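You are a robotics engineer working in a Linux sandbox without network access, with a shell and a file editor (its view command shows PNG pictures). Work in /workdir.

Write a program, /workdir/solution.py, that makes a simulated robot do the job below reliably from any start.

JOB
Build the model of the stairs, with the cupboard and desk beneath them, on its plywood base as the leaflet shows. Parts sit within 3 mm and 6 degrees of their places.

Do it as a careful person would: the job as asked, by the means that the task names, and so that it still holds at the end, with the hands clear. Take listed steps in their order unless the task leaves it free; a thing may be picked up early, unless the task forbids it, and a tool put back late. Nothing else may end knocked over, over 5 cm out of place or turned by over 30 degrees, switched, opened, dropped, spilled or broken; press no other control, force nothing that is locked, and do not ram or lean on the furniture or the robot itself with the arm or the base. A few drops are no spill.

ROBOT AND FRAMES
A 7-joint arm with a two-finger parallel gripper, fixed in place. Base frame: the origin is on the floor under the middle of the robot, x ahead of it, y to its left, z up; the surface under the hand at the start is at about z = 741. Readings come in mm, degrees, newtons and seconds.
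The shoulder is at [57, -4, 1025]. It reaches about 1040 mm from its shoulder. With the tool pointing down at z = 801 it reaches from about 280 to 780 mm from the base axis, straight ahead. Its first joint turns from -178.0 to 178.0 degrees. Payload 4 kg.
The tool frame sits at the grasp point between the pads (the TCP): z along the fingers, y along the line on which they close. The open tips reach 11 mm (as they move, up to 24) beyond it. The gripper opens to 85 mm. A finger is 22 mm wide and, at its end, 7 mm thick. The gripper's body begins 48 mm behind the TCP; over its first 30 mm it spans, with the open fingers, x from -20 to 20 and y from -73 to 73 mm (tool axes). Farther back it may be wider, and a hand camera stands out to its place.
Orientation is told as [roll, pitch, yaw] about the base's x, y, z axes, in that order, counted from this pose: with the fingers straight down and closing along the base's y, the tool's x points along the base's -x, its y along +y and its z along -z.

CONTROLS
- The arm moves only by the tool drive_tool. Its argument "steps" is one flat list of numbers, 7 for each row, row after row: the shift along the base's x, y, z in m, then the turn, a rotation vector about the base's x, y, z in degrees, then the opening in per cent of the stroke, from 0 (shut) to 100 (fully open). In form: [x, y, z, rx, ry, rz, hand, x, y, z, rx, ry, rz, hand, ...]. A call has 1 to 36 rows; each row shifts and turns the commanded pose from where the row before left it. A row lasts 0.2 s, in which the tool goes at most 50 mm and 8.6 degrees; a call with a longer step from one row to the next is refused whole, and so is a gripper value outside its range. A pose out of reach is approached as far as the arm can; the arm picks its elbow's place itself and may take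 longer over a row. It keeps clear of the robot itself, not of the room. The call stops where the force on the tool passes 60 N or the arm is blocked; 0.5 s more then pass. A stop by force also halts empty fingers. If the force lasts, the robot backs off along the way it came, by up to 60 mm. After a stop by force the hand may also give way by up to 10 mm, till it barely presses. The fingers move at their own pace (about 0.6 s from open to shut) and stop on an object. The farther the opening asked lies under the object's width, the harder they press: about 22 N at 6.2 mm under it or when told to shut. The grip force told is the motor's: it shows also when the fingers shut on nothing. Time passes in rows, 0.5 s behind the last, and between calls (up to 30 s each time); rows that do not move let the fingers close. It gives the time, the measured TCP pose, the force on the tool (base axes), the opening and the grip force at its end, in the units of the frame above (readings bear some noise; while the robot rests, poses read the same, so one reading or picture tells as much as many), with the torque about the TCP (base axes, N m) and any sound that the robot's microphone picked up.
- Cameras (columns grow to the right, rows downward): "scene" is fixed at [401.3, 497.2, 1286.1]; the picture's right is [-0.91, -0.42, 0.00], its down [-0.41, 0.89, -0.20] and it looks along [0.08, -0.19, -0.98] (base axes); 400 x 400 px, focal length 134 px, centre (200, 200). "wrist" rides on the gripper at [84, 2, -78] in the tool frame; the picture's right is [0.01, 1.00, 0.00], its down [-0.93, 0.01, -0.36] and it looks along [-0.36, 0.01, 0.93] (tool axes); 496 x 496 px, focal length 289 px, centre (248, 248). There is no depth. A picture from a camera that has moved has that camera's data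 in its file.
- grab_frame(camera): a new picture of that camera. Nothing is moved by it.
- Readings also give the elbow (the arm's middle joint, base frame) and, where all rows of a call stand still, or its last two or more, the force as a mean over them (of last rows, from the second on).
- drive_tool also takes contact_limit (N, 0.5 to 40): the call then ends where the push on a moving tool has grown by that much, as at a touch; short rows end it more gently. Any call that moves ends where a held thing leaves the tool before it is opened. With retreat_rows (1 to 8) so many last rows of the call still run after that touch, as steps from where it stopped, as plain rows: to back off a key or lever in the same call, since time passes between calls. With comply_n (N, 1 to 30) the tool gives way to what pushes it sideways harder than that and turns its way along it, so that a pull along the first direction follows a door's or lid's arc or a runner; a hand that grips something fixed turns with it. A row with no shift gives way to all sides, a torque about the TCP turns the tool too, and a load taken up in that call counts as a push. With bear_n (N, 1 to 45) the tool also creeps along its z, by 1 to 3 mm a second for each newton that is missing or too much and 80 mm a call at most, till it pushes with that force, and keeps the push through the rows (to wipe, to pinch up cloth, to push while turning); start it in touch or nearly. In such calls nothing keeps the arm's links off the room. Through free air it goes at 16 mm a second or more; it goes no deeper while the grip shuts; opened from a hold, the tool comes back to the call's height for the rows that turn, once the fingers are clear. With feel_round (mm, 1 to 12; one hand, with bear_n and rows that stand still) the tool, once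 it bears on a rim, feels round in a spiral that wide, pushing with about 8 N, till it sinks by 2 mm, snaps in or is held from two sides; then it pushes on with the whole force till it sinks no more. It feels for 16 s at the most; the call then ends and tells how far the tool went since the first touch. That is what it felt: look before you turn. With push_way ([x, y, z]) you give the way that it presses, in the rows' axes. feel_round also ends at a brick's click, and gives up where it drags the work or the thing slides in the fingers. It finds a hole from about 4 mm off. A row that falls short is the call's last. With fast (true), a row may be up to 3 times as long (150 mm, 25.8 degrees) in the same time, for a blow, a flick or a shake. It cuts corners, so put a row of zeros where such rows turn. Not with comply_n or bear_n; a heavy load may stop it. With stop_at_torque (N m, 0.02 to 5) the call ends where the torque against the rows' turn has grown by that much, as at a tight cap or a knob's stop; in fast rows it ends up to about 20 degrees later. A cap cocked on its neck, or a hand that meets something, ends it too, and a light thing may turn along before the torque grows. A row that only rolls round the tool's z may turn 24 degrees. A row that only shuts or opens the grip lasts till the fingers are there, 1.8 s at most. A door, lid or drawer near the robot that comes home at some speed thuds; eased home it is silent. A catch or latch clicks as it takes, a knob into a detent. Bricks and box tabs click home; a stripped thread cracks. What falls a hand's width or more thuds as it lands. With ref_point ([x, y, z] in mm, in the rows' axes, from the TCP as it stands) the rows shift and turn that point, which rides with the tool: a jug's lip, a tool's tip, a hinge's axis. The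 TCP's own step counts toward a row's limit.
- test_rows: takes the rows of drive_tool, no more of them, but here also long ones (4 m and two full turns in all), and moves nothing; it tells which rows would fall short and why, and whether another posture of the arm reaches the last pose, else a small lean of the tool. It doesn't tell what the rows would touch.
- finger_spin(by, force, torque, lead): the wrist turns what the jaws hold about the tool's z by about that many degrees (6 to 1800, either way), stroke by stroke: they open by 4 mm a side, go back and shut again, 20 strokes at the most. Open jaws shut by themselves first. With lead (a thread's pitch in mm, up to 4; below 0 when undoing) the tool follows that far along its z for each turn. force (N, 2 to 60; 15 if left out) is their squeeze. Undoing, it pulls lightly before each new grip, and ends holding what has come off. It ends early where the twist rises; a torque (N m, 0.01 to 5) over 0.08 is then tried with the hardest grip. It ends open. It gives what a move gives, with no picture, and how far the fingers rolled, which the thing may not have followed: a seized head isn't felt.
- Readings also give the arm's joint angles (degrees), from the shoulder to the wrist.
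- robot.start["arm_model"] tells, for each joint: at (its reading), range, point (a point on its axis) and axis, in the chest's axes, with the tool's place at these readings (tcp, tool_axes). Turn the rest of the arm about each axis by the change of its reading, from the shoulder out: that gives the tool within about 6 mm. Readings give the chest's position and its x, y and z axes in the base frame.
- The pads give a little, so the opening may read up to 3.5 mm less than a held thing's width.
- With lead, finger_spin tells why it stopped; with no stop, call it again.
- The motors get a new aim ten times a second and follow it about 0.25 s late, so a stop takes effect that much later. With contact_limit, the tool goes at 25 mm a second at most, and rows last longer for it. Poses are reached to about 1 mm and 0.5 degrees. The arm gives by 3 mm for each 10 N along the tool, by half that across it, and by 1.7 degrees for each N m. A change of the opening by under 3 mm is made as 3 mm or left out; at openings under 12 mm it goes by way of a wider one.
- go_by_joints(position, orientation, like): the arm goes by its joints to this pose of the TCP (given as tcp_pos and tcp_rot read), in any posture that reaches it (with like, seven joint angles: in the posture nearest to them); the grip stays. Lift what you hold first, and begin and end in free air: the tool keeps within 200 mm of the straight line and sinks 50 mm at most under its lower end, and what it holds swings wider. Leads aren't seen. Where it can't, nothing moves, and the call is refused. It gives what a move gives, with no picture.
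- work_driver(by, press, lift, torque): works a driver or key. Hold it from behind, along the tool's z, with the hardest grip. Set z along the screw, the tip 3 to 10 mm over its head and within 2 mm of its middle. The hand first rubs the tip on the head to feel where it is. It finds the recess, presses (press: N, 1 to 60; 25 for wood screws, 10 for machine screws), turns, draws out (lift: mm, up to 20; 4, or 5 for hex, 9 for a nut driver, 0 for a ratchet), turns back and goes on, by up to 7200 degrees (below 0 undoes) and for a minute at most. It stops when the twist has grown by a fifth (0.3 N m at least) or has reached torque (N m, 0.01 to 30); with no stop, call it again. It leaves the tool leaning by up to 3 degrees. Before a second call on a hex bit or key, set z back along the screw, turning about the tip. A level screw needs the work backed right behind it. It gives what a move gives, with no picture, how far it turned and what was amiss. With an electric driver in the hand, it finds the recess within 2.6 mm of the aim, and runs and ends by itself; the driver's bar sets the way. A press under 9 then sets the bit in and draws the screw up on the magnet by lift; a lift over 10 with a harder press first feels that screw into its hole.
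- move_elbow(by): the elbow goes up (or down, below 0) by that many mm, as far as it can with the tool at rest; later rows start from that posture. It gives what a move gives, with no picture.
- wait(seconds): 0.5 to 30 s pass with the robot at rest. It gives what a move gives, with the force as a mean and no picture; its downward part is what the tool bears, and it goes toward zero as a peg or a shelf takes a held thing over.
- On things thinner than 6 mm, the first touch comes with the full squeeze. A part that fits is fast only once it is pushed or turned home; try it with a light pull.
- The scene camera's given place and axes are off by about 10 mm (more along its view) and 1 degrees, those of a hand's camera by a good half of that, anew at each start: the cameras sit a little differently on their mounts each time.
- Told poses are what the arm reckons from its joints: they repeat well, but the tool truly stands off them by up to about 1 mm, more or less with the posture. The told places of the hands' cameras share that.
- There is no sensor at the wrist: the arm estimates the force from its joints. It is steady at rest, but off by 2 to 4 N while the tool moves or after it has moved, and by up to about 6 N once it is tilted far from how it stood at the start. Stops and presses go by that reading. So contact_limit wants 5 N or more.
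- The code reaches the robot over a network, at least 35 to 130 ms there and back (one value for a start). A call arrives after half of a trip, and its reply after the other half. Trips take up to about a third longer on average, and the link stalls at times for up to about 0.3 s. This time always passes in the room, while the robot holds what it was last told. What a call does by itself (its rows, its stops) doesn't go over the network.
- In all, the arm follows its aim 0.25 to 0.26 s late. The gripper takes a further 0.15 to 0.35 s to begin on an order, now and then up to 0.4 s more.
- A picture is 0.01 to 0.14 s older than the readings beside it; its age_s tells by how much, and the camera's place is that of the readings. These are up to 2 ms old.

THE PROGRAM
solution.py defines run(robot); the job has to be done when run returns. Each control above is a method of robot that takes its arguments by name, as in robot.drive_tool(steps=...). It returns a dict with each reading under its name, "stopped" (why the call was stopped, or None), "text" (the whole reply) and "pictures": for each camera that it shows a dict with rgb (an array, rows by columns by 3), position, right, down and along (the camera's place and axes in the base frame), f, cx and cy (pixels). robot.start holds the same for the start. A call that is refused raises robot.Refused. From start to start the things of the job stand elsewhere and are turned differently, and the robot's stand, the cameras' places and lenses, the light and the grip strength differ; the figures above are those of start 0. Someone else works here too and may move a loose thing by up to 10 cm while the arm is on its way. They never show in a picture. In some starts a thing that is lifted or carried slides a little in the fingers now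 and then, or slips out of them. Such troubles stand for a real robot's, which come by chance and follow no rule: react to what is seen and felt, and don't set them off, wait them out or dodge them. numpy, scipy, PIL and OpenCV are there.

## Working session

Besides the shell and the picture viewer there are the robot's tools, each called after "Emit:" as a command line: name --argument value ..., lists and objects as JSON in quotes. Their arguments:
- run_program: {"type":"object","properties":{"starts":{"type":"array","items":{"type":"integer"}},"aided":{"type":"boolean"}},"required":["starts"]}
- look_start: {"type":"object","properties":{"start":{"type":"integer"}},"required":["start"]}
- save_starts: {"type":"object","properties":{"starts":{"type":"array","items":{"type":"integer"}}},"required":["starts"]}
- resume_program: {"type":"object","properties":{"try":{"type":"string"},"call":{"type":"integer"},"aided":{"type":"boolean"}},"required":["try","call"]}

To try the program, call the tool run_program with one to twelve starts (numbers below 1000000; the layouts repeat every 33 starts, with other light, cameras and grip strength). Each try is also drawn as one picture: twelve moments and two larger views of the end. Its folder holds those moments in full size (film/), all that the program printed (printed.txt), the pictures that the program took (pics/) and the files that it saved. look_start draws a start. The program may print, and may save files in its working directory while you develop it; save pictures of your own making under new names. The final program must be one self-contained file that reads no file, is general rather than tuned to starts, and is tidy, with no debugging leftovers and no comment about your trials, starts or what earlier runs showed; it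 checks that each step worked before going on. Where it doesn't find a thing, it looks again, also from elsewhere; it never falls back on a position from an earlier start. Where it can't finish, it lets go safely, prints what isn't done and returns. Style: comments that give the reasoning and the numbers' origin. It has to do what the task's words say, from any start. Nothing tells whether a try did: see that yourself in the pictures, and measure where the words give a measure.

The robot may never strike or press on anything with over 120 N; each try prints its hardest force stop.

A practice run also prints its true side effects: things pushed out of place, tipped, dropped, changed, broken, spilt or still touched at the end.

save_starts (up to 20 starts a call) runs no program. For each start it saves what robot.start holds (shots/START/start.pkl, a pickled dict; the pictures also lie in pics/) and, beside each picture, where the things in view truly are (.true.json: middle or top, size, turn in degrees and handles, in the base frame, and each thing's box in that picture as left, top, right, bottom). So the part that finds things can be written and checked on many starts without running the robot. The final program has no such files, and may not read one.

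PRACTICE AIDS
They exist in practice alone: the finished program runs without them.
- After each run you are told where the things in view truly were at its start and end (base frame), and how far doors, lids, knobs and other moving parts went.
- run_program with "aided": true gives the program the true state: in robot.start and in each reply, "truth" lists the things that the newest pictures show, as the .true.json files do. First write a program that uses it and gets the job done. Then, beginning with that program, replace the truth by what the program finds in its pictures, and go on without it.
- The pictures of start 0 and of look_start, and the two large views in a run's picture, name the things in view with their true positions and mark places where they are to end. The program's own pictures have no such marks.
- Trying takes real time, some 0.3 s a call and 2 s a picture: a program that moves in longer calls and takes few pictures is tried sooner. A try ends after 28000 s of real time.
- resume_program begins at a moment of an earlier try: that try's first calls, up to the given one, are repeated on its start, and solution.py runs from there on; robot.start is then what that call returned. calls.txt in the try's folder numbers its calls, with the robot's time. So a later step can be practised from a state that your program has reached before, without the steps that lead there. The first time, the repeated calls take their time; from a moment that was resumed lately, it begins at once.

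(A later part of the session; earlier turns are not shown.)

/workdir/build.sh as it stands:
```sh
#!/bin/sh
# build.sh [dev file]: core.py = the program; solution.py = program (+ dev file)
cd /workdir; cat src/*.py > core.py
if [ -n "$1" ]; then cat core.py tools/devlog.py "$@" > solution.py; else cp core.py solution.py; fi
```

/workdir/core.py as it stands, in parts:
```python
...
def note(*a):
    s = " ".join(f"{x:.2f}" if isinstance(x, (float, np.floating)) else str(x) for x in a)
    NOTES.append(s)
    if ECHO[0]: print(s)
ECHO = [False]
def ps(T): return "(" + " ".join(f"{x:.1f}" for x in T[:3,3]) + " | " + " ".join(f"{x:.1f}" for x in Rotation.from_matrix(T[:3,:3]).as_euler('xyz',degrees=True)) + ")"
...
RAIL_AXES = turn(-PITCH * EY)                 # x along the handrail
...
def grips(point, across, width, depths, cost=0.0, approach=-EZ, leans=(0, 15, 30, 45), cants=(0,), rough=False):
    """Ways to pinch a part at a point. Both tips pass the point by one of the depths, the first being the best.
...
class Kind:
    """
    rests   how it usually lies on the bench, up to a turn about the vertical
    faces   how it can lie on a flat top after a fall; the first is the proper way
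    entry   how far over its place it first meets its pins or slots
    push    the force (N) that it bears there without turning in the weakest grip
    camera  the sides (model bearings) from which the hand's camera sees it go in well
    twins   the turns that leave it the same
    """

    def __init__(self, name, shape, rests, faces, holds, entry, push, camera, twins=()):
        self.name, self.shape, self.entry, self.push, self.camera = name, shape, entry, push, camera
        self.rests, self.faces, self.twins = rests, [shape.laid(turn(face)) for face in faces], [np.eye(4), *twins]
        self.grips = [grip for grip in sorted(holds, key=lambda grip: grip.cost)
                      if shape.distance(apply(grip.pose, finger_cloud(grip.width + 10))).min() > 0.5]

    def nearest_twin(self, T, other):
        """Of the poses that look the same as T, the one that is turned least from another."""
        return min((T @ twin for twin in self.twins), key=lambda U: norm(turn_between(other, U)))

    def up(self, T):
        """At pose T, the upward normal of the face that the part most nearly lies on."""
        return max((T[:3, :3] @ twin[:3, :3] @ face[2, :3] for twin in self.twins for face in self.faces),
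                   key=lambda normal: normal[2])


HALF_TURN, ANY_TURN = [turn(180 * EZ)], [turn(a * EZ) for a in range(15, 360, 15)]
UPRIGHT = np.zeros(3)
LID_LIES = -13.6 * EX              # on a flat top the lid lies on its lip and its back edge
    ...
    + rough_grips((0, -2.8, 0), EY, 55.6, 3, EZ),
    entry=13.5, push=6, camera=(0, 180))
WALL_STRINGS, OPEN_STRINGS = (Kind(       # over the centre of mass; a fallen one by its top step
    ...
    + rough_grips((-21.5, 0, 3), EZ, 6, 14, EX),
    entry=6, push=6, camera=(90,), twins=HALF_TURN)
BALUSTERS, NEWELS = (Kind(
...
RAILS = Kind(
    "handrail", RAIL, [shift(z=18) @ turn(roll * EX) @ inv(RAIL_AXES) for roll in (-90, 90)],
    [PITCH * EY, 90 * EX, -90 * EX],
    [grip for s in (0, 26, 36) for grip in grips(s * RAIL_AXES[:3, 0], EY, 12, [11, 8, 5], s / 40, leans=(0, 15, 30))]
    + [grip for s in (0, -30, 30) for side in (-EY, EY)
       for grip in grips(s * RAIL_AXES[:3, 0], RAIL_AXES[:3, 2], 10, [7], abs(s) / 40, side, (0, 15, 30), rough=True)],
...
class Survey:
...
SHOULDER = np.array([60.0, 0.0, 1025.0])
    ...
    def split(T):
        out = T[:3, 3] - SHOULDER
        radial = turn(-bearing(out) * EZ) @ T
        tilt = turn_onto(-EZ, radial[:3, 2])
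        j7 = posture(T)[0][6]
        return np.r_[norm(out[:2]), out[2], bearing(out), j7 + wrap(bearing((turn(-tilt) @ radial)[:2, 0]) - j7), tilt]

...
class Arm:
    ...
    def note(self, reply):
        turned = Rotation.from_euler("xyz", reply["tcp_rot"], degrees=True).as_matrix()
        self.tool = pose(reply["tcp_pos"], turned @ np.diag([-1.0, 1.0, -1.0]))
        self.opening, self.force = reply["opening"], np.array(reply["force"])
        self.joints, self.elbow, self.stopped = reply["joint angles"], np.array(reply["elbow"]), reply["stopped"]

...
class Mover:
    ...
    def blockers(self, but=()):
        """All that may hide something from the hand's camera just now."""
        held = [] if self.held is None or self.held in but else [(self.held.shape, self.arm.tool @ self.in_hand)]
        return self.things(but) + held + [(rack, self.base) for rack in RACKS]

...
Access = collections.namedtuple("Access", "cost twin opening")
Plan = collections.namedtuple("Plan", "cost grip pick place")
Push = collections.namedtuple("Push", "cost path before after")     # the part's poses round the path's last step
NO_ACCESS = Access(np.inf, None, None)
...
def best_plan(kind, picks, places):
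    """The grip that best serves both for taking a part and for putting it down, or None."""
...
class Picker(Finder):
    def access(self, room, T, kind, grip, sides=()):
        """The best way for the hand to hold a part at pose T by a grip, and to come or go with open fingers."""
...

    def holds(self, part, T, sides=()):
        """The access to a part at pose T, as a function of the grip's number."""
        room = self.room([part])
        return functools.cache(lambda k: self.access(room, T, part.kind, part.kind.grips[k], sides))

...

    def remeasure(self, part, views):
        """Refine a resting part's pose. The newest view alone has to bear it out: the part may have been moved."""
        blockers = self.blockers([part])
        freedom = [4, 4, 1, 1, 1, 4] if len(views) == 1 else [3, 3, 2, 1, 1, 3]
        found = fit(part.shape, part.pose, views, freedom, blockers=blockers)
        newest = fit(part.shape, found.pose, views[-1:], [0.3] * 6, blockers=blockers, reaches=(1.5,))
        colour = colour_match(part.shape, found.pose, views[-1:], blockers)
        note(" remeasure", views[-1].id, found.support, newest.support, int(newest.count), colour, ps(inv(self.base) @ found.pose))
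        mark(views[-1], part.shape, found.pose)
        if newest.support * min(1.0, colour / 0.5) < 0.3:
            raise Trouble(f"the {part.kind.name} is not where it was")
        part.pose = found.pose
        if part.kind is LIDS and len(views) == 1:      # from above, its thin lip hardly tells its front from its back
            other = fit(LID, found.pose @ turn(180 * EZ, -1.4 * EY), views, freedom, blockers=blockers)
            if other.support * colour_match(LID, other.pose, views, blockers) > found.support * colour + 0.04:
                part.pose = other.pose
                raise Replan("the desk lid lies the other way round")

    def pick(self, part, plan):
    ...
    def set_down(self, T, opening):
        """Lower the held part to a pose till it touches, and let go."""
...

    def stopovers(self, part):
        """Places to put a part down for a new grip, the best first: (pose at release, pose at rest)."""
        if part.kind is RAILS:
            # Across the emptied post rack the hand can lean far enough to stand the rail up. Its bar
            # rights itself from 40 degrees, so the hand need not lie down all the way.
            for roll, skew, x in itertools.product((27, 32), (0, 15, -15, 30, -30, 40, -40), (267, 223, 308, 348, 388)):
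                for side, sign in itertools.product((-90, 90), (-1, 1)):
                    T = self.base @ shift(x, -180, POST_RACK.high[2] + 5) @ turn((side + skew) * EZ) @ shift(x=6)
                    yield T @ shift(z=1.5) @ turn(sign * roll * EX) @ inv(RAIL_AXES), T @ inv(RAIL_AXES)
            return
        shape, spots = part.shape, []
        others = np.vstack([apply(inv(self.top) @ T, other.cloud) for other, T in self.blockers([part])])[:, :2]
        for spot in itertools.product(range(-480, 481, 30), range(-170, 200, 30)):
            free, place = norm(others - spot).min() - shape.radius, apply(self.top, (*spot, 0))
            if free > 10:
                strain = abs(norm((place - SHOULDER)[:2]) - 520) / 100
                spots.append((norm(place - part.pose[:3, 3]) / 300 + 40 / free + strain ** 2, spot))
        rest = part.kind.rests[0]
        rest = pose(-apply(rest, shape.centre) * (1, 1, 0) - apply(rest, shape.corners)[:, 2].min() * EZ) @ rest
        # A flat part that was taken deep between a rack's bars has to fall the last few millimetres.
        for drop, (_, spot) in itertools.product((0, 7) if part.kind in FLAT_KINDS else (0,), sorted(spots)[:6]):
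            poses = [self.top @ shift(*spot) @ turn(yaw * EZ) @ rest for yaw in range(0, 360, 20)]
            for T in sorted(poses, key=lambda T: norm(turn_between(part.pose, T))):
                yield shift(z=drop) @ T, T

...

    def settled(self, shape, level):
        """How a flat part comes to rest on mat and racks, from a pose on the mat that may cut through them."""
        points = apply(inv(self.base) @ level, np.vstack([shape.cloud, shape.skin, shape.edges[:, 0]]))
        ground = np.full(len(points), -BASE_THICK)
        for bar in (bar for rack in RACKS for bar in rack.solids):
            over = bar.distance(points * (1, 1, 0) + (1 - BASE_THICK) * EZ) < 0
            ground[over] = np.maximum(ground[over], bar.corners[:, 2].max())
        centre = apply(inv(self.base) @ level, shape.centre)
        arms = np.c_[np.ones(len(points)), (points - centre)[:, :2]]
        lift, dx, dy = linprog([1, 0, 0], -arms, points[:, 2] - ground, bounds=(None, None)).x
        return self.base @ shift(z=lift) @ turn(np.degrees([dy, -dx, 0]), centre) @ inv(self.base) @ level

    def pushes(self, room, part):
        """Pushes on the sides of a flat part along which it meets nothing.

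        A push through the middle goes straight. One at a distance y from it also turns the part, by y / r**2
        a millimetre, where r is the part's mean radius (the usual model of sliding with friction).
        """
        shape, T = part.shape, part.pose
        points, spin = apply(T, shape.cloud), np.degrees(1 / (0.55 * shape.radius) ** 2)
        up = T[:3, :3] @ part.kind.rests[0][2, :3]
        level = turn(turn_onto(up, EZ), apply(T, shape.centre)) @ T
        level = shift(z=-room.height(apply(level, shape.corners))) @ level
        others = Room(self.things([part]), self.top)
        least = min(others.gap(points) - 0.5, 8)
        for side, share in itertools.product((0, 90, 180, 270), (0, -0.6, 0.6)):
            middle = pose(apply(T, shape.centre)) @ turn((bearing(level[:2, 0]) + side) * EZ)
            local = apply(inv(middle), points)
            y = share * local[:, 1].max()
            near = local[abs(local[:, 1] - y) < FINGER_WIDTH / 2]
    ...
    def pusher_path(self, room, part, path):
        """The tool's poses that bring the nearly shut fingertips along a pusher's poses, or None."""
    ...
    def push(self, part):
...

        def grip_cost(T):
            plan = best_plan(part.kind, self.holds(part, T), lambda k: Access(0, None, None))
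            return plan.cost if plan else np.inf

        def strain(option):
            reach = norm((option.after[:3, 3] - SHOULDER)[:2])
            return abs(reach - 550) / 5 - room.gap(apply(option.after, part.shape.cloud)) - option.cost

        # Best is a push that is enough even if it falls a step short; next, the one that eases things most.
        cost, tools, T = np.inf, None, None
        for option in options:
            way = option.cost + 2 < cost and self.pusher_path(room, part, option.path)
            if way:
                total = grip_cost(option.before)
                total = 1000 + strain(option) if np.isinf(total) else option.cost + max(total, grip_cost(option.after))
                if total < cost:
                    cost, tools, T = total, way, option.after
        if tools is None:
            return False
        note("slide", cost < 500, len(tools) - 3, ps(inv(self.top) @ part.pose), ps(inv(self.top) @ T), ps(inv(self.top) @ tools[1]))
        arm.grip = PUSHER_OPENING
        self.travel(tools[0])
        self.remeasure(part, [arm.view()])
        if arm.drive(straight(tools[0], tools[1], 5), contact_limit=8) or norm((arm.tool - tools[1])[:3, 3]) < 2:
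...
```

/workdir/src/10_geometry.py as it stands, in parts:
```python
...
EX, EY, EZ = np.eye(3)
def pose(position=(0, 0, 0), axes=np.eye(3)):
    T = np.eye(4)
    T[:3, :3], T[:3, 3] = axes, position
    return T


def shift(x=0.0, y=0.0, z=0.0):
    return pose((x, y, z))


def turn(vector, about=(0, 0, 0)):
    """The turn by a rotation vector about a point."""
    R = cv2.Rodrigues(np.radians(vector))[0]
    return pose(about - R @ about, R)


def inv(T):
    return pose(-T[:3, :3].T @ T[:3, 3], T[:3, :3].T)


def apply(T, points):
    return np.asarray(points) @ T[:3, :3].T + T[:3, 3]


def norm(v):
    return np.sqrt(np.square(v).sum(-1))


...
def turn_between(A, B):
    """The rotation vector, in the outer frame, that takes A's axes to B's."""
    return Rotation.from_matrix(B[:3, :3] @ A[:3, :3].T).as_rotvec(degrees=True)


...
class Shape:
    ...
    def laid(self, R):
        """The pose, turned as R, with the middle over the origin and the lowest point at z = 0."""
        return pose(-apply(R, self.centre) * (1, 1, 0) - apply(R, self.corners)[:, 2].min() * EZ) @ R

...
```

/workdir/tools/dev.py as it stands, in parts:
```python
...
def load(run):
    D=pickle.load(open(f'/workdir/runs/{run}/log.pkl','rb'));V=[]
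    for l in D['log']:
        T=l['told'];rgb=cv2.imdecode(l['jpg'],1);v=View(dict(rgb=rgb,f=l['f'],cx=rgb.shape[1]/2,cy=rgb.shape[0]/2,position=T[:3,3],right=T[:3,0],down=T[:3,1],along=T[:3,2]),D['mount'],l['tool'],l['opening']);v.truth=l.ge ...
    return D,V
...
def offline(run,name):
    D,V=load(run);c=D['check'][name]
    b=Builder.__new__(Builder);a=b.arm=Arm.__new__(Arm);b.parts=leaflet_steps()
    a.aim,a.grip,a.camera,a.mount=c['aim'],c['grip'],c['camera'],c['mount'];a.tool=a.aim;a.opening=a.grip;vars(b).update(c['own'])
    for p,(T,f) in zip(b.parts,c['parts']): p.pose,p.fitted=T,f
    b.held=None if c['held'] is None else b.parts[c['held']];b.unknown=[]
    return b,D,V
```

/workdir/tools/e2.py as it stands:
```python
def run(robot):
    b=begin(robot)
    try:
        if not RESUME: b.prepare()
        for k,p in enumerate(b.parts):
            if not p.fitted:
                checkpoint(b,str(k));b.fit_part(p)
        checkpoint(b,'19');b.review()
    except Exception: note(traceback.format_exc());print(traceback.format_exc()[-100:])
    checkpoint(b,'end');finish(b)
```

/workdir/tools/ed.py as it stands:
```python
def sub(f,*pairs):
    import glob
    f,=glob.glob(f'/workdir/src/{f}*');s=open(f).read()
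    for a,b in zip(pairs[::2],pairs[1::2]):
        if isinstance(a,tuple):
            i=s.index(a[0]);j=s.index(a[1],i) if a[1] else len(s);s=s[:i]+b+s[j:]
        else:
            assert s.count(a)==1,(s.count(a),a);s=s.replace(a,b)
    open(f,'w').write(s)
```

```bash
cd /workdir/tools; python3 - <<'E'
from ed import sub
sub('80_',
'''Push = collections''','''Stop = collections.namedtuple("Stop", "cost release rest put take")
Push = collections''',
('    def holds(self, part, T, sides=()):','    def remeasure'),
'''    def holds(self, part, T, room=None, sides=()):
        """The access to a part at pose T, as a function of the grip's number."""
        room = room or self.room([part])
        return functools.cache(lambda k: self.access(room, T, part.kind, part.kind.grips[k], sides))

    def final_holds(self, part):
        holds = self.holds(part, self.base @ part.place @ part.release, sides=part.kind.camera)
        return lambda k: NO_ACCESS if part.kind.grips[k].rough else holds(k)

    def grip_cost(self, part, T):
        """How hard it is to pick a part up at all, were it at pose T."""
        plan = best_plan(part.kind, self.holds(part, T), lambda k: Access(0, None, None))
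        return plan.cost if plan else np.inf

''',
('    def stopovers(self, part):','    def settled'),
'''    def free_spots(self, part):
        """Places on the bare mat for a part: near it, roomy and within easy reach, the best first."""
        others = np.vstack([apply(inv(self.top) @ T, other.cloud) for other, T in self.blockers([part])])[:, :2]
        spots = []
        for spot in itertools.product(range(-480, 481, 30), range(-170, 200, 30)):
            free, place = norm(others - spot).min() - part.shape.radius, apply(self.top, (*spot, 0))
            if free > 10:
                strain = abs(norm((place - SHOULDER)[:2]) - 520) / 100
                spots.append((norm(place - part.pose[:3, 3]) / 300 + 40 / free + strain ** 2, spot))
        return [self.top @ shift(*spot) for _, spot in sorted(spots)]

    def stopovers(self, part):
        """Places to put a part down for a new grip, the best first: (pose at release, pose at rest)."""
        kind = part.kind
        if kind is RAILS:
            # On the emptied ladder the hand can lean far enough to stand the rail up. Its bar
            # rights itself from 43 degrees, so the hand need not lie down all the way.
            for roll, skew, y in itertools.product((33, 36, 39), (0, 15, -15, 30, -30, 45, -45), (-10, 20, -40, 50, -70)):
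                for side, sign in itertools.product((0, 180), (-1, 1)):
                    T = self.top @ shift(301, y, 15) @ turn((side + skew) * EZ)
                    yield T @ shift(z=1.8) @ turn(sign * roll * EX) @ inv(RAIL_AXES), T @ inv(RAIL_AXES)
            return
        spots = self.free_spots(part)
        for k, (release, rest) in enumerate(kind.layings):
            for spot in spots[:3 if k > 1 else 6]:
                places = [spot @ turn(yaw * EZ) for yaw in range(0, 360, 20)]
                for T in sorted(places, key=lambda T: norm(turn_between(part.pose, T @ rest))):
                    yield T @ release, T @ rest

    def regrip(self, part):
        """Move a part to where it can be taken for its place. False if there is no way to do so.

        A fallen part may need more than one such move, for each turns it by a quarter at most.
        """
        kind, room = part.kind, self.room([part])
        here, onward = self.holds(part, part.pose), self.final_holds(part)
        if np.isinf(self.grip_cost(part, part.pose)):
            return False
        stops = [Stop(k / 50, release, rest, self.holds(part, release, room), self.holds(part, rest, room))
                 for k, (release, rest) in enumerate(self.stopovers(part))]

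        def ways():
            for stop in stops:
                first = best_plan(kind, here, stop.put)
                second = first and best_plan(kind, onward, stop.take)
                if second:
                    yield first.cost + second.cost + stop.cost, first, stop

        def by_another_stop(holds):
            plans = [(best_plan(kind, holds, stop.take), stop) for stop in stops]
            return functools.cache(lambda k: Access(min(
                (plan.cost + stop.put(k).cost for plan, stop in plans if plan), default=np.inf), None, None))
        for moves in range(3):
            onward = by_another_stop(onward) if moves else onward
            best = min(itertools.islice(ways(), 12), key=lambda way: way[0], default=None)
            if best:
                _, plan, stop = best
                note("stopover", best[0], moves, ps(inv(self.base) @ stop.release))
                self.pick(part, plan)
                self.set_down(stop.release @ plan.place.twin, plan.place.opening)
                part.pose = stop.rest
                return True
        return False

''',
'''        up = T[:3, :3] @ part.kind.rests[0][2, :3]
''','''        up = part.kind.up(T)
''',
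('        def grip_cost(T):','        def strain'),'',
'''                total = grip_cost(option.before)
                total = 1000 + strain(option) if np.isinf(total) else option.cost + max(total, grip_cost(option.after))
''','''                total = self.grip_cost(part, option.before)
                if np.isinf(total):
                    total = 1000 + strain(option)
                else:
                    total = option.cost + max(total, self.grip_cost(part, option.after))
''')
sub('25_',
'''    entry   how far''','''    drops   (turn, height) from which it may be let go, to fall onto the first face
    entry   how far''',
'''camera, twins=()):''','''camera, twins=(), drops=()):''',
'''        self.grips = [grip for grip in sorted''','''        self.layings = [(face, face) for face in self.faces]
        self.layings[1:1] = [(shift(z=height) @ shape.laid(turn(tilt)), self.faces[0]) for tilt, height in drops]
        self.grips = [grip for grip in sorted''',
'''    entry=13.5, push=6, camera=(0, 180))''','''    entry=13.5, push=6, camera=(0, 180), drops=[(LID_LIES, 7)])''',
'''    entry=6, push=6, camera=(90,), twins=HALF_TURN)''','''    entry=6, push=6, camera=(90,), twins=HALF_TURN, drops=[(UPRIGHT, 7), (45 * EY, 0)])''')
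E
cd ..; ./build.sh tools/e2.py; cat tools/t12.py | head -30; cat tools/t13.py | head -30; ls shots/0 shots/0/pics; cd tools; time python3 t11.py 008_start2 010_start0 011_start1 011_start3 011_start4 011_start5 011_start6 011_start12
```

```text
from dev import *
b,D,V=offline('010_start0','0');p=b.parts[3];bl=b.blockers([p]);ims=[]
for views in (best_views(V[8:18],LID,p.pose,bl),V[48:49],V[48:50]):
  for T in (p.pose,p.pose@turn(180*EZ,-1.4*EY)):
    f=fit(LID,T,views,[3,3,3,5,5,4],None,bl,(4,3,2,1.5,1.5));print([v.id for v in views],f.support,f.count,colour_match(LID,f.pose,views,bl),ps(inv(b.top)@f.pose))
    if len(views)==4: ims+=[overlay(v,[(LID,f.pose)],300,blockers=bl,label=str(v.id)) for v in views]
sheet(ims,4)
from dev import *
for run,k,p in (('011_start4',12,(449,-87,742)),('011_start6',17,(635,210,738))):
    b,D,V=offline(run,str(k));print(run,'rest',apply(inv(b.top),p),'shoulder',apply(inv(b.top),SHOULDER))
    i=[j for j,n,T in D['marks']][-1];print(' from',ps(inv(b.top)@D['marks'][-1][2]),i)
    v=V[i+2];c=v.camera;s=(b.top[2,3]-c[2,3])/c[2,2];print(' stop',apply(inv(b.top),c[:3,3]+s*c[:3,2]))
for run in ['010_start0','008_start2']+[f'011_start{s}' for s in (1,3,4,5,6,12)]:
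    b,D,V=offline(run,'0');print(run,apply(inv(b.top),SHOULDER),ps(inv(b.top)@b.parts[3].pose),ps(inv(b.top)@b.leaflet))
shots/0:
pics
start.pkl

shots/0/pics:
000_scene.json
000_scene.png
000_scene.true.json
000_wrist.json
000_wrist.png
000_wrist.true.json
008_start2 0:R1.8 1:3.1 2:9.7 3:1.8 4:1.6 5:1.3 6:1.5 7:3.4 8:2.9 9:2.9 10:3.2 11:2.8 12:1.1 13:1.1 14:1.1 15:1.1 16:1.2 17:1.0 18:R2.2
010_start0 0:4.3 1:3.7 2:1.7 3:2.9 4:1.3 5:1.3 6:2.7 7:3.6 8:3.1 9:4.2 10:3.8 11:3.8 12:1.1 13:1.1 14:1.2 15:1.3 16:1.2 17:1.2 18:R2.2
011_start1 0:2.7 1:1.5 2:1.4 3:4.3 4:2.6 5:2.5 6:2.1 7:3.5 8:2.7 9:3.1 10:3.5 11:4.1 12:1.0 13:1.0 14:1.0 15:1.0 16:1.2 17:1.0 18:R3.0
011_start3 0:1.6 1:1.0 2:2.6 3:STUCK(6s) 4:1.7 5:1.7 6:1.7 7:3.3 8:1.7 9:2.8 10:3.0 11:3.5 12:1.0 13:1.0 14:1.0 15:1.1 16:1.2 17:1.0 18:R2.2
011_start4 0:5.4 1:1.4 2:10.3 3:2.4 4:2.1 5:1.7 6:2.8 7:3.5 8:2.9 9:3.0 10:3.2 11:3.7 12:1.0 13:1.0 14:1.0 15:1.0 16:1.2 17:1.0 18:R2.2
011_start5 0:2.7 1:5.0 2:7.9 3:2.9 4:1.3 5:1.4 6:1.8 7:3.5 8:3.0 9:3.1 10:3.1 11:3.5 12:1.0 13:1.0 14:1.0 15:1.0 16:1.3 17:1.0 18:R2.8
011_start6 0:1.3 1:1.0 2:1.5 3:1.9 4:2.5 5:2.3 6:1.7 7:3.4 8:2.9 9:5.8 10:8.9 11:R1.7 12:1.0 13:1.0 14:1.0 15:1.0 16:1.2 17:1.0 18:R3.6
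011_start12 0:9.2 1:1.5 2:1.5 3:4.1 4:2.1 5:1.7 6:2.0 7:3.4 8:3.0 9:3.6 10:S5,1.8 11:S2,5.2(8s) 12:1.0 13:1.0 14:1.2 15:1.4 16:1.4 17:1.2 18:R2.2
real	2m9.869s
user	2m8.466s
sys	0m0.222s
```

```bash
cd /workdir/tools; cat top.py; python3 top.py 011_start3; python3 - <<'E'
from dev import *
b,D,V=offline('011_start3','3')
print(apply(inv(b.top),SHOULDER))
for p in b.parts[:6]: print(p.kind.name,ps(inv(b.top)@p.pose), norm((p.pose[:3,3]-SHOULDER)[:2]))
E
```

```text
# top.py RUN... : top-down mosaic of the overview pictures with the found parts
from dev import *
ims=[]
for run in sys.argv[1:]:
    b,D,V=offline(run,'0');V=V[8:18];k=0.82
    x,y=np.meshgrid(np.arange(-560,540,1/k),np.arange(330,-270,-1/k));P=apply(b.top,np.stack([x,y,0*x+12],-1))
    tot=np.zeros(x.shape+(3,));cnt=np.zeros(x.shape)+1e-12
    for v in V:
        uv=v.project(P);w=sample(v.free,uv,cv2.INTER_NEAREST)*unit(v.eye-P)[...,2].clip(0)**40;tot+=w[...,None]*sample(v.rgb,uv);cnt+=w
    im=(tot/cnt[...,None]).astype(np.uint8)
    def px(p): p=apply(inv(b.top),p);return np.c_[(p[:,0]+560)*k,(330-p[:,1])*k]
    for p in b.parts:
        if p.pose is not None:
            for q in px(apply(p.pose,p.shape.outline(apply(inv(p.pose),p.pose[:3,3]+1e4*EZ+50))[0])): cv2.circle(im,tuple(int(t*8) for t in q),3,(0,255,255),-1,cv2.LINE_AA,3)
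    c=px(np.array([SHOULDER]))[0]
    for r in (300,700): cv2.circle(im,tuple(int(t) for t in c),int(r*k),(255,0,0),1)
    cv2.putText(im,run,(3,14),0,.45,(255,255,0),1);ims.append(im)
sheet(ims,2)
[ 109.56 -536.71  282.89]
cupboard (-14.0 0.0 18.0 | 0.0 0.0 0.0) 550.7477937023034
desk leg (88.5 -0.0 10.0 | 0.0 0.0 0.0) 537.1224287241695
desk well (53.2 -0.0 58.0 | 0.0 0.0 0.0) 539.6549612485454
desk lid (-299.7 207.2 8.6 | -13.4 0.0 -62.3) 849.0601571197368
wall string (-270.2 -20.0 3.0 | -0.1 0.0 89.9) 641.2820117626936
open string (-203.0 -0.8 1.6 | 0.0 0.6 83.9) 620.43355645879
```

View /workdir/v/a.png

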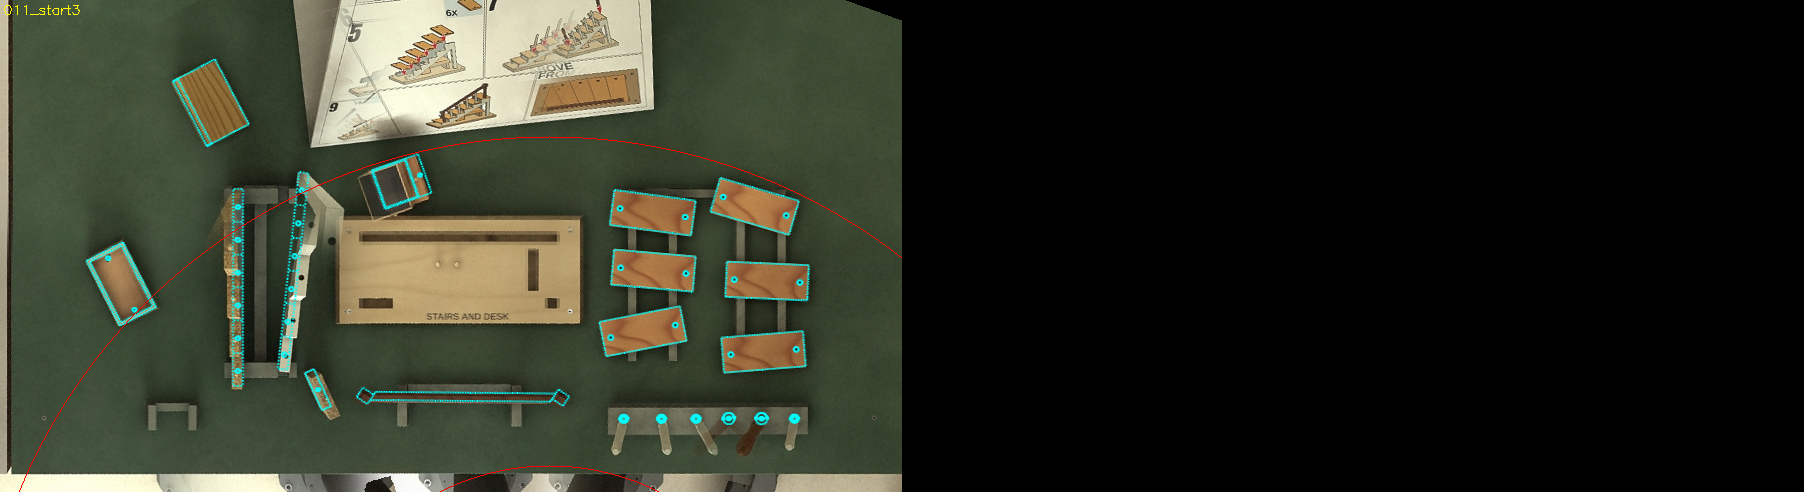

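```bash
cd /workdir/tools; python3 - <<'E'
from dev import *
for s in range(20):
    t={}
    for c in('wrist','scene'):
        j=json.load(open(f'/workdir/shots/{s}/pics/000_{c}.true.json'))
        j=j if isinstance(j,list) else j.get('things',j)
        for x in j: t[x['name']]=x
    if s==0: print(list(t), t[list(t)[0]])
    b=[v for k,v in t.items() if 'base' in k][0]
    print(s,[ (k.split()[-1],int(norm((np.array(v['centre'])-SHOULDER)[:2]))) for k,v in t.items() if k.split()[-1] in('cupboard','leg','well','lid')], 'treads',max(int(norm((np.array(v['centre'])-SHOULDER)[:2])) for k,v in t.items() if 'tread' in k))
ECHO[0]=True
b,D,V=offline('011_start3','3');p=b.parts[3]
for gone in ([],[4],[5],[4,5]):
    keep=[q.pose for q in b.parts]
    for g in gone: b.parts[g].pose=None
    print(gone,b.grip_cost(p,p.pose))
    room=b.room([p]);o=list(b.pushes(room,p));print(len(o),[(round(x.cost,1),ps(inv(b.top)@x.after),b.grip_cost(p,x.after)) for x in o if b.pusher_path(room,p,x.path)][:30])
    for q,T in zip(b.parts,keep): q.pose=T
E
```

```text
['model cupboard', 'model desk leg', 'model desk well', 'model desk lid', 'wall string', 'open string', 'stair tread', 'newel post', 'baluster'] {'name': 'model cupboard', 'centre': [616.0, 556.0, 769.0], 'size': [60.0, 50.0, 56.0], 'yaw': -145.0, 'tilt': 0, 'foot_top_z': [741.0, 797.0], 'box': [133, 210, 153, 226]}Traceback (most recent call last):
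  File "<stdin>", line 9, in <module>
IndexError: list index out of range
```

```bash
cd /workdir/tools; python3 - <<'E'
from dev import *
for s in range(20):
    t=[]
    for c in('scene',):
        j=json.load(open(f'/workdir/shots/{s}/pics/000_{c}.true.json'))
        t+=j if isinstance(j,list) else j.get('things',j)
    print(s,[ (v['name'].split()[-1],int(norm((np.array(v['centre'])-SHOULDER)[:2]))) for v in t if v['name'].split()[-1] in('cupboard','leg','well','lid')], 'treads',max(int(norm((np.array(v['centre'])-SHOULDER)[:2])) for v in t if 'tread' in v['name']))
ECHO[0]=True
b,D,V=offline('011_start3','3');p=b.parts[3]
for gone in ([],[4],[5],[4,5]):
    keep=[q.pose for q in b.parts]
    for g in gone: b.parts[g].pose=None
    print(gone,b.grip_cost(p,p.pose))
    room=b.room([p]);o=list(b.pushes(room,p));print(len(o),[(round(x.cost,1),ps(inv(b.top)@x.after),round(b.grip_cost(p,x.after),1)) for x in o if b.pusher_path(room,p,x.path)][:6])
    for q,T in zip(b.parts,keep): q.pose=T
E
```

```text
0 [('cupboard', 786), ('leg', 438), ('well', 699), ('lid', 620)] treads 544
1 [('cupboard', 759), ('leg', 382), ('well', 478), ('lid', 627)] treads 641
2 [('cupboard', 842), ('leg', 506), ('well', 782), ('lid', 617)] treads 664
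3 [('cupboard', 669), ('leg', 482), ('well', 736), ('lid', 848)] treads 619
4 [('cupboard', 869), ('leg', 392), ('well', 710), ('lid', 542)] treads 594
5 [('cupboard', 738), ('leg', 387), ('well', 644), ('lid', 524)] treads 638
6 [('cupboard', 497), ('leg', 458), ('well', 693), ('lid', 584)] treads 773
7 [('cupboard', 865), ('leg', 499), ('well', 765), ('lid', 710)] treads 598
8 [('cupboard', 501), ('leg', 524), ('well', 734), ('lid', 664)] treads 666
9 [('cupboard', 716), ('leg', 440), ('well', 746), ('lid', 661)] treads 667
10 [('cupboard', 767), ('leg', 475), ('well', 700), ('lid', 547)] treads 752
11 [('cupboard', 658), ('leg', 436), ('well', 598), ('lid', 528)] treads 681
12 [('cupboard', 731), ('leg', 383), ('well', 573), ('lid', 731)] treads 639
13 [('cupboard', 522), ('leg', 361), ('well', 618), ('lid', 684)] treads 641
14 [('cupboard', 822), ('leg', 482), ('well', 755), ('lid', 571)] treads 640
15 [('cupboard', 657), ('leg', 448), ('well', 817), ('lid', 842)] treads 699
16 [('cupboard', 854), ('leg', 424), ('well', 708), ('lid', 487)] treads 587
17 [('cupboard', 749), ('leg', 473), ('well', 830), ('lid', 671)] treads 723
18 [('cupboard', 873), ('leg', 469), ('well', 792), ('lid', 700)] treads 563
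19 [('cupboard', 774), ('leg', 484), ('well', 756), ('lid', 647)] treads 722
[] inf
44 []
[4] 3.10659038072994
44 [(np.float64(0.5), '(-290.3 189.5 6.2 | -14.3 0.0 -62.3)', np.float64(5.3)), (np.float64(0.7), '(-285.7 180.7 6.2 | -14.3 0.0 -62.3)', inf), (np.float64(1.4), '(-289.7 191.9 6.2 | -14.3 0.0 -39.2)', inf), (np.float64(1.6), '(-282.6 186.1 6.2 | -14.3 0.0 -27.6)', inf), (np.float64(0.5), '(-281.9 216.5 6.2 | -14.3 0.0 -62.3)', inf), (np.float64(0.7), '(-273.1 221.2 6.2 | -14.3 0.0 -62.3)', inf)]
[5] inf
44 []
[4, 5] 3.10659038072994
44 [(np.float64(0.5), '(-290.3 189.5 6.2 | -14.3 0.0 -62.3)', np.float64(3.9)), (np.float64(0.7), '(-285.7 180.7 6.2 | -14.3 0.0 -62.3)', np.float64(4.0)), (np.float64(1.1), '(-276.4 163.0 6.2 | -14.3 0.0 -62.3)', np.float64(4.2)), (np.float64(1.4), '(-289.7 191.9 6.2 | -14.3 0.0 -39.2)', np.float64(4.4)), (np.float64(1.6), '(-282.6 186.1 6.2 | -14.3 0.0 -27.6)', np.float64(6.3)), (np.float64(1.4), '(-291.8 187.2 6.2 | -14.3 0.0 -85.5)', np.float64(3.8))]
```

```bash
cd /workdir; python3 tools/sm.py 010 011; sed -n '/checkpoint 0/,/checkpoint 1 /p' runs/011_start3/notes.txt | grep -v '^  \[' | cut -c1-150 | head -60
```

```text
010_start0 found 19 min 0.6 false 0.46 | 1:~27............. 2:~45. 3:[on the desk lid][on the desk lid][on the desk lid][not where it was]. 4:~76....~82... 5:.. 7:[out of the fingers]. 8:[not where it was]. 10:[close on the tread]S[hand cannot take it][hand cannot take it][hand cannot take it][hand cannot take it][hand cannot take it][hand cannot take it][hand cannot take it] !!<run_path>.Trouble: the tread could not be fitted end:686
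010_start1 found 19 min 0.67 false 0.5 | 1:.. 3:S[hand cannot take it][hand cannot take it][hand cannot take it][hand cannot take it][hand cannot take it][hand cannot take it][hand cannot take it][hand cannot take it] !!<run_path>.Trouble: the desk lid could not be fitted end:278
010_start12 found 19 min 0.55 false 0.5 | 1:.. 3:SSS. 4:.. 10:S[hand cannot take it][hand cannot take it][hand cannot take it][hand cannot take it][hand cannot take it][hand cannot take it][hand cannot take it][hand cannot take it] !!<run_path>.Trouble: the tread could not be fitted end:530
010_start6 found 19 min 0.64 false 0.47 | 9:[hand cannot take it][hand cannot take it][hand cannot take it][hand cannot take it][hand cannot take it][hand cannot take it][hand cannot take it][hand cannot take it][hand cannot take it] !!<run_path>.Trouble: the tread could not be fitted end:473
011_start1 found 19 min 0.68 false 0.51 | 3:~38. 7:[out of the fingers]. 18:R~134~135.. 19: end:845 review sup 0.62 off 1.1 rot 1.1
011_start12 found 19 min 0.56 false 0.5 | 10:SSR.. 11:S. 18:R~145.~150. 19: end:922 review sup 0.52 off 1.2 rot 1.4
011_start3 found 19 min 0.61 false 0.49 | 0:........... 3:[hand cannot take it][hand cannot take it] end:295
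011_start4 found 19 min 0.6 false 0.52 | 0:~21. 1:....... 12:[out of the fingers][baluster cannot be found] !!<run_path>.Trouble: the baluster cannot be found end:592
011_start5 found 19 min 0.56 false 0.43 | 18:R~128~129.[not where it was][handrail cannot be found] !!<run_path>.Trouble: the handrail cannot be found end:778
011_start6 found 19 min 0.63 false 0.5 | 1:~27.. 2:[not where it was]. 11:R.. 17:[out of the fingers][post cannot be found] !!<run_path>.Trouble: the newel post cannot be found end:801
== checkpoint 0 call 43 t 71.20 real 132
pick cupboard 1.57 0.00 0.76 0.81 66 66 (0.0 0.0 53.6 | 180.0 0.0 0.0)
 remeasure 18 0.81 0.81 178 0.48 (-78.5 105.8 -18.1 | -0.0 -0.0 19.2)
 remeasure 19 0.82 0.83 171 0.54 (-78.2 105.8 -18.3 | 0.0 0.0 19.3)
 at (-0.3 0.2 0.8 | -0.1 -0.1 0.1) [1.6 0.4 1.1]
 shut 50.00 (-0.4 0.1 0.3 | -0.0 -0.1 0.1) [1.7 0.3 1.2] 94.10
 held 20 0.78 117 (0.0 0.2 -0.4 | 0.1 -0.2 0.0) 50.00 TRUE [-0.1  0.1  0.1] foot 0.2 tilt 0
 held 21 0.74 118 (-0.2 0.1 -0.2 | 0.1 -0.4 0.0) 50.00 TRUE [-0.6 -1.   0.7] foot 0.8 tilt 0
 sight 21 0.94 190 (0.1 -0.1 -0.2 | 0.0 0.0 -0.0)
 hover (-0.2 0.8 12.5 | 0.1 0.1 0.1) [-0.5 -1.4  0.4]
 held 22 0.63 117 (-0.5 0.1 -0.3 | 0.1 -1.1 0.0) 50.00 TRUE [ 0.1 -1.   0.6] foot 0.9 tilt 0
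 sight 22 0.94 205 (0.1 0.1 -0.3 | 0.0 0.0 -0.0)
 hover (0.0 -0.6 12.7 | -0.1 0.0 0.1) [-0.1 -1.7 -0.4]
 down (-1.1 0.1 7.5 | 0.1 0.3 0.1) [-0.3 -0.6  0.2] True
 held 23 0.63 117 (-0.5 0.1 -0.2 | 0.1 -1.1 0.0) 50.00 TRUE [ 0.2 -0.5  0.8] foot 0.1 tilt 1
 sight 23 0.94 207 (0.4 -0.1 -0.2 | 0.0 0.0 -0.0)
 hover (0.9 -0.6 12.4 | -0.2 -0.3 0.1) [ 0.8 -0.3 -0.5]
 down (1.0 0.1 8.9 | -0.2 -0.3 0.1) [ 0.9 -0.7  1.1] True
 held 24 0.65 117 (-0.4 0.1 -0.3 | 0.1 -1.1 0.0) 50.00 TRUE [-0.  -1.1  0.3] foot 0.6 tilt 2
 sight 24 0.93 211 (-0.1 -0.1 -0.3 | 0.0 0.0 -0.0)
 hover (0.4 -0.2 12.5 | 0.3 -0.2 -0.4) [ 0.5  0.1 -0.4]
 down (-0.8 0.2 7.3 | 0.4 0.1 -0.3) [-0.2  0.6  0.4] True
 held 25 0.66 117 (-0.4 0.1 -0.3 | 0.1 -1.1 0.0) 50.00 TRUE [-0.2 -1.1  0.3] foot 0.6 tilt 1
 sight 25 0.93 206 (-0.1 0.1 -0.4 | 0.0 0.0 -0.0)
 hover (1.2 0.2 13.1 | -0.1 -0.2 0.2) [ 0.6  0.6 -0.5]
 down (0.7 0.3 9.1 | 0.1 0.0 0.2) [0.8 0.2 0.3] True
 held 26 0.64 117 (-0.5 0.1 -0.2 | 0.1 -1.1 0.0) 50.00 TRUE [ 0.1 -1.3  0.9] foot 0.1 tilt 1
 sight 26 0.94 208 (0.1 -0.2 -0.4 | 0.0 0.0 -0.0)
 hover (0.9 -0.2 12.3 | -0.3 -0.1 0.2) [ 1.5  0.  -0.6]
 down (-1.2 0.3 7.1 | -0.0 0.5 0.0) [ 1.  -0.1  0. ] True
 held 27 0.66 117 (-0.4 0.1 -0.3 | 0.1 -1.1 0.0) 50.00 TRUE [-0.5 -1.   0.5] foot 0.6 tilt 1
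 sight 27 0.94 206 (0.1 -0.0 -0.2 | 0.0 0.0 -0.0)
 hover (-0.1 -0.2 12.3 | 0.1 0.1 0.1) [ 2.  -0.6 -1. ]
 down (-0.9 0.2 7.4 | 0.1 0.1 0.1) [ 1.6 -0.7  0.7] True
 held 28 0.63 117 (-0.4 0.1 -0.3 | 0.1 -1.1 -0.0) 50.00 TRUE [-0.6 -1.3  1.2] foot 0.5 tilt 1
 sight 28 0.93 207 (0.2 0.1 -0.3 | 0.0 0.0 -0.0)
 hover (0.9 -0.7 12.9 | -0.3 -0.1 0.0) [ 0.6 -0.3 -1.2]
 down (1.4 -0.7 9.4 | -0.4 -0.1 0.0) [ 0.7 -1.  -0.1] True
 held 29 0.65 117 (-0.4 0.1 -0.3 | 0.1 -1.1 0.0) 50.00 TRUE [ 0.1 -0.6  1. ] foot 0.2 tilt 1
 sight 29 0.94 208 (0.2 -0.0 -0.2 | 0.0 0.0 -0.0)
 hover (0.5 -0.4 12.7 | 0.1 0.1 -0.0) [ 0.9 -0.5 -1. ]
 down (0.9 0.0 9.0 | 0.1 0.1 -0.0) [ 0.7 -1.   0.3] True
 held 30 0.63 117 (-0.3 0.1 -0.4 | 0.0 -0.8 0.0) 50.00 TRUE [-0.3 -1.   0.5] foot -0.2 tilt 1
 sight 30 0.94 207 (0.2 -0.1 -0.3 | 0.0 0.0 -0.0)
 hover (0.5 0.9 12.4 | 0.0 -0.2 0.0) [ 0.4  0.5 -0.9]
 down (0.1 1.1 8.3 | 0.0 -0.1 0.0) [-0.4 -0.1  0.3] True
 held 31 0.65 117 (-0.4 0.1 -0.4 | 0.1 -1.1 -0.0) 50.00 TRUE [-0.3 -0.8  0.6] foot -0.3 tilt 1
 sight 31 0.94 207 (0.2 0.0 -0.0 | 0.0 0.0 -0.0)
 hover (-0.3 0.5 13.0 | 0.1 0.0 0.0) [ 0.   0.6 -1.6]
 down (-0.3 1.1 7.8 | 0.1 0.0 0.0) [-0.2  0.3  0. ] True
 held 32 0.64 117 (-0.2 0.1 -0.4 | 0.0 -0.7 0.0) 50.00 TRUE [-0.2 -0.7  1. ] foot 0.3 tilt 1
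 sight 32 0.93 207 (-0.0 -0.1 -0.2 | 0.0 0.0 -0.0)
 hover (-0.7 0.5 12.6 | 0.0 -0.3 0.0) [ 0.   0.2 -0.8]
 down (-1.0 0.1 0.2 | 0.1 -0.1 -0.3) [ 1.2 -0.3  1.3] True
 sight 33 0.94 278 (-0.0 -0.0 -0.2 | 0.0 0.0 -0.0)
INSPECT cupboard 0.70 172 0.53 (-0.9 0.0 -0.2 | 0.1 0.5 -0.0) TRUE [-1.  -0.1  0.1] foot 0.1 tilt 0
== checkpoint 1 call 101 t 170.30 real 212
```

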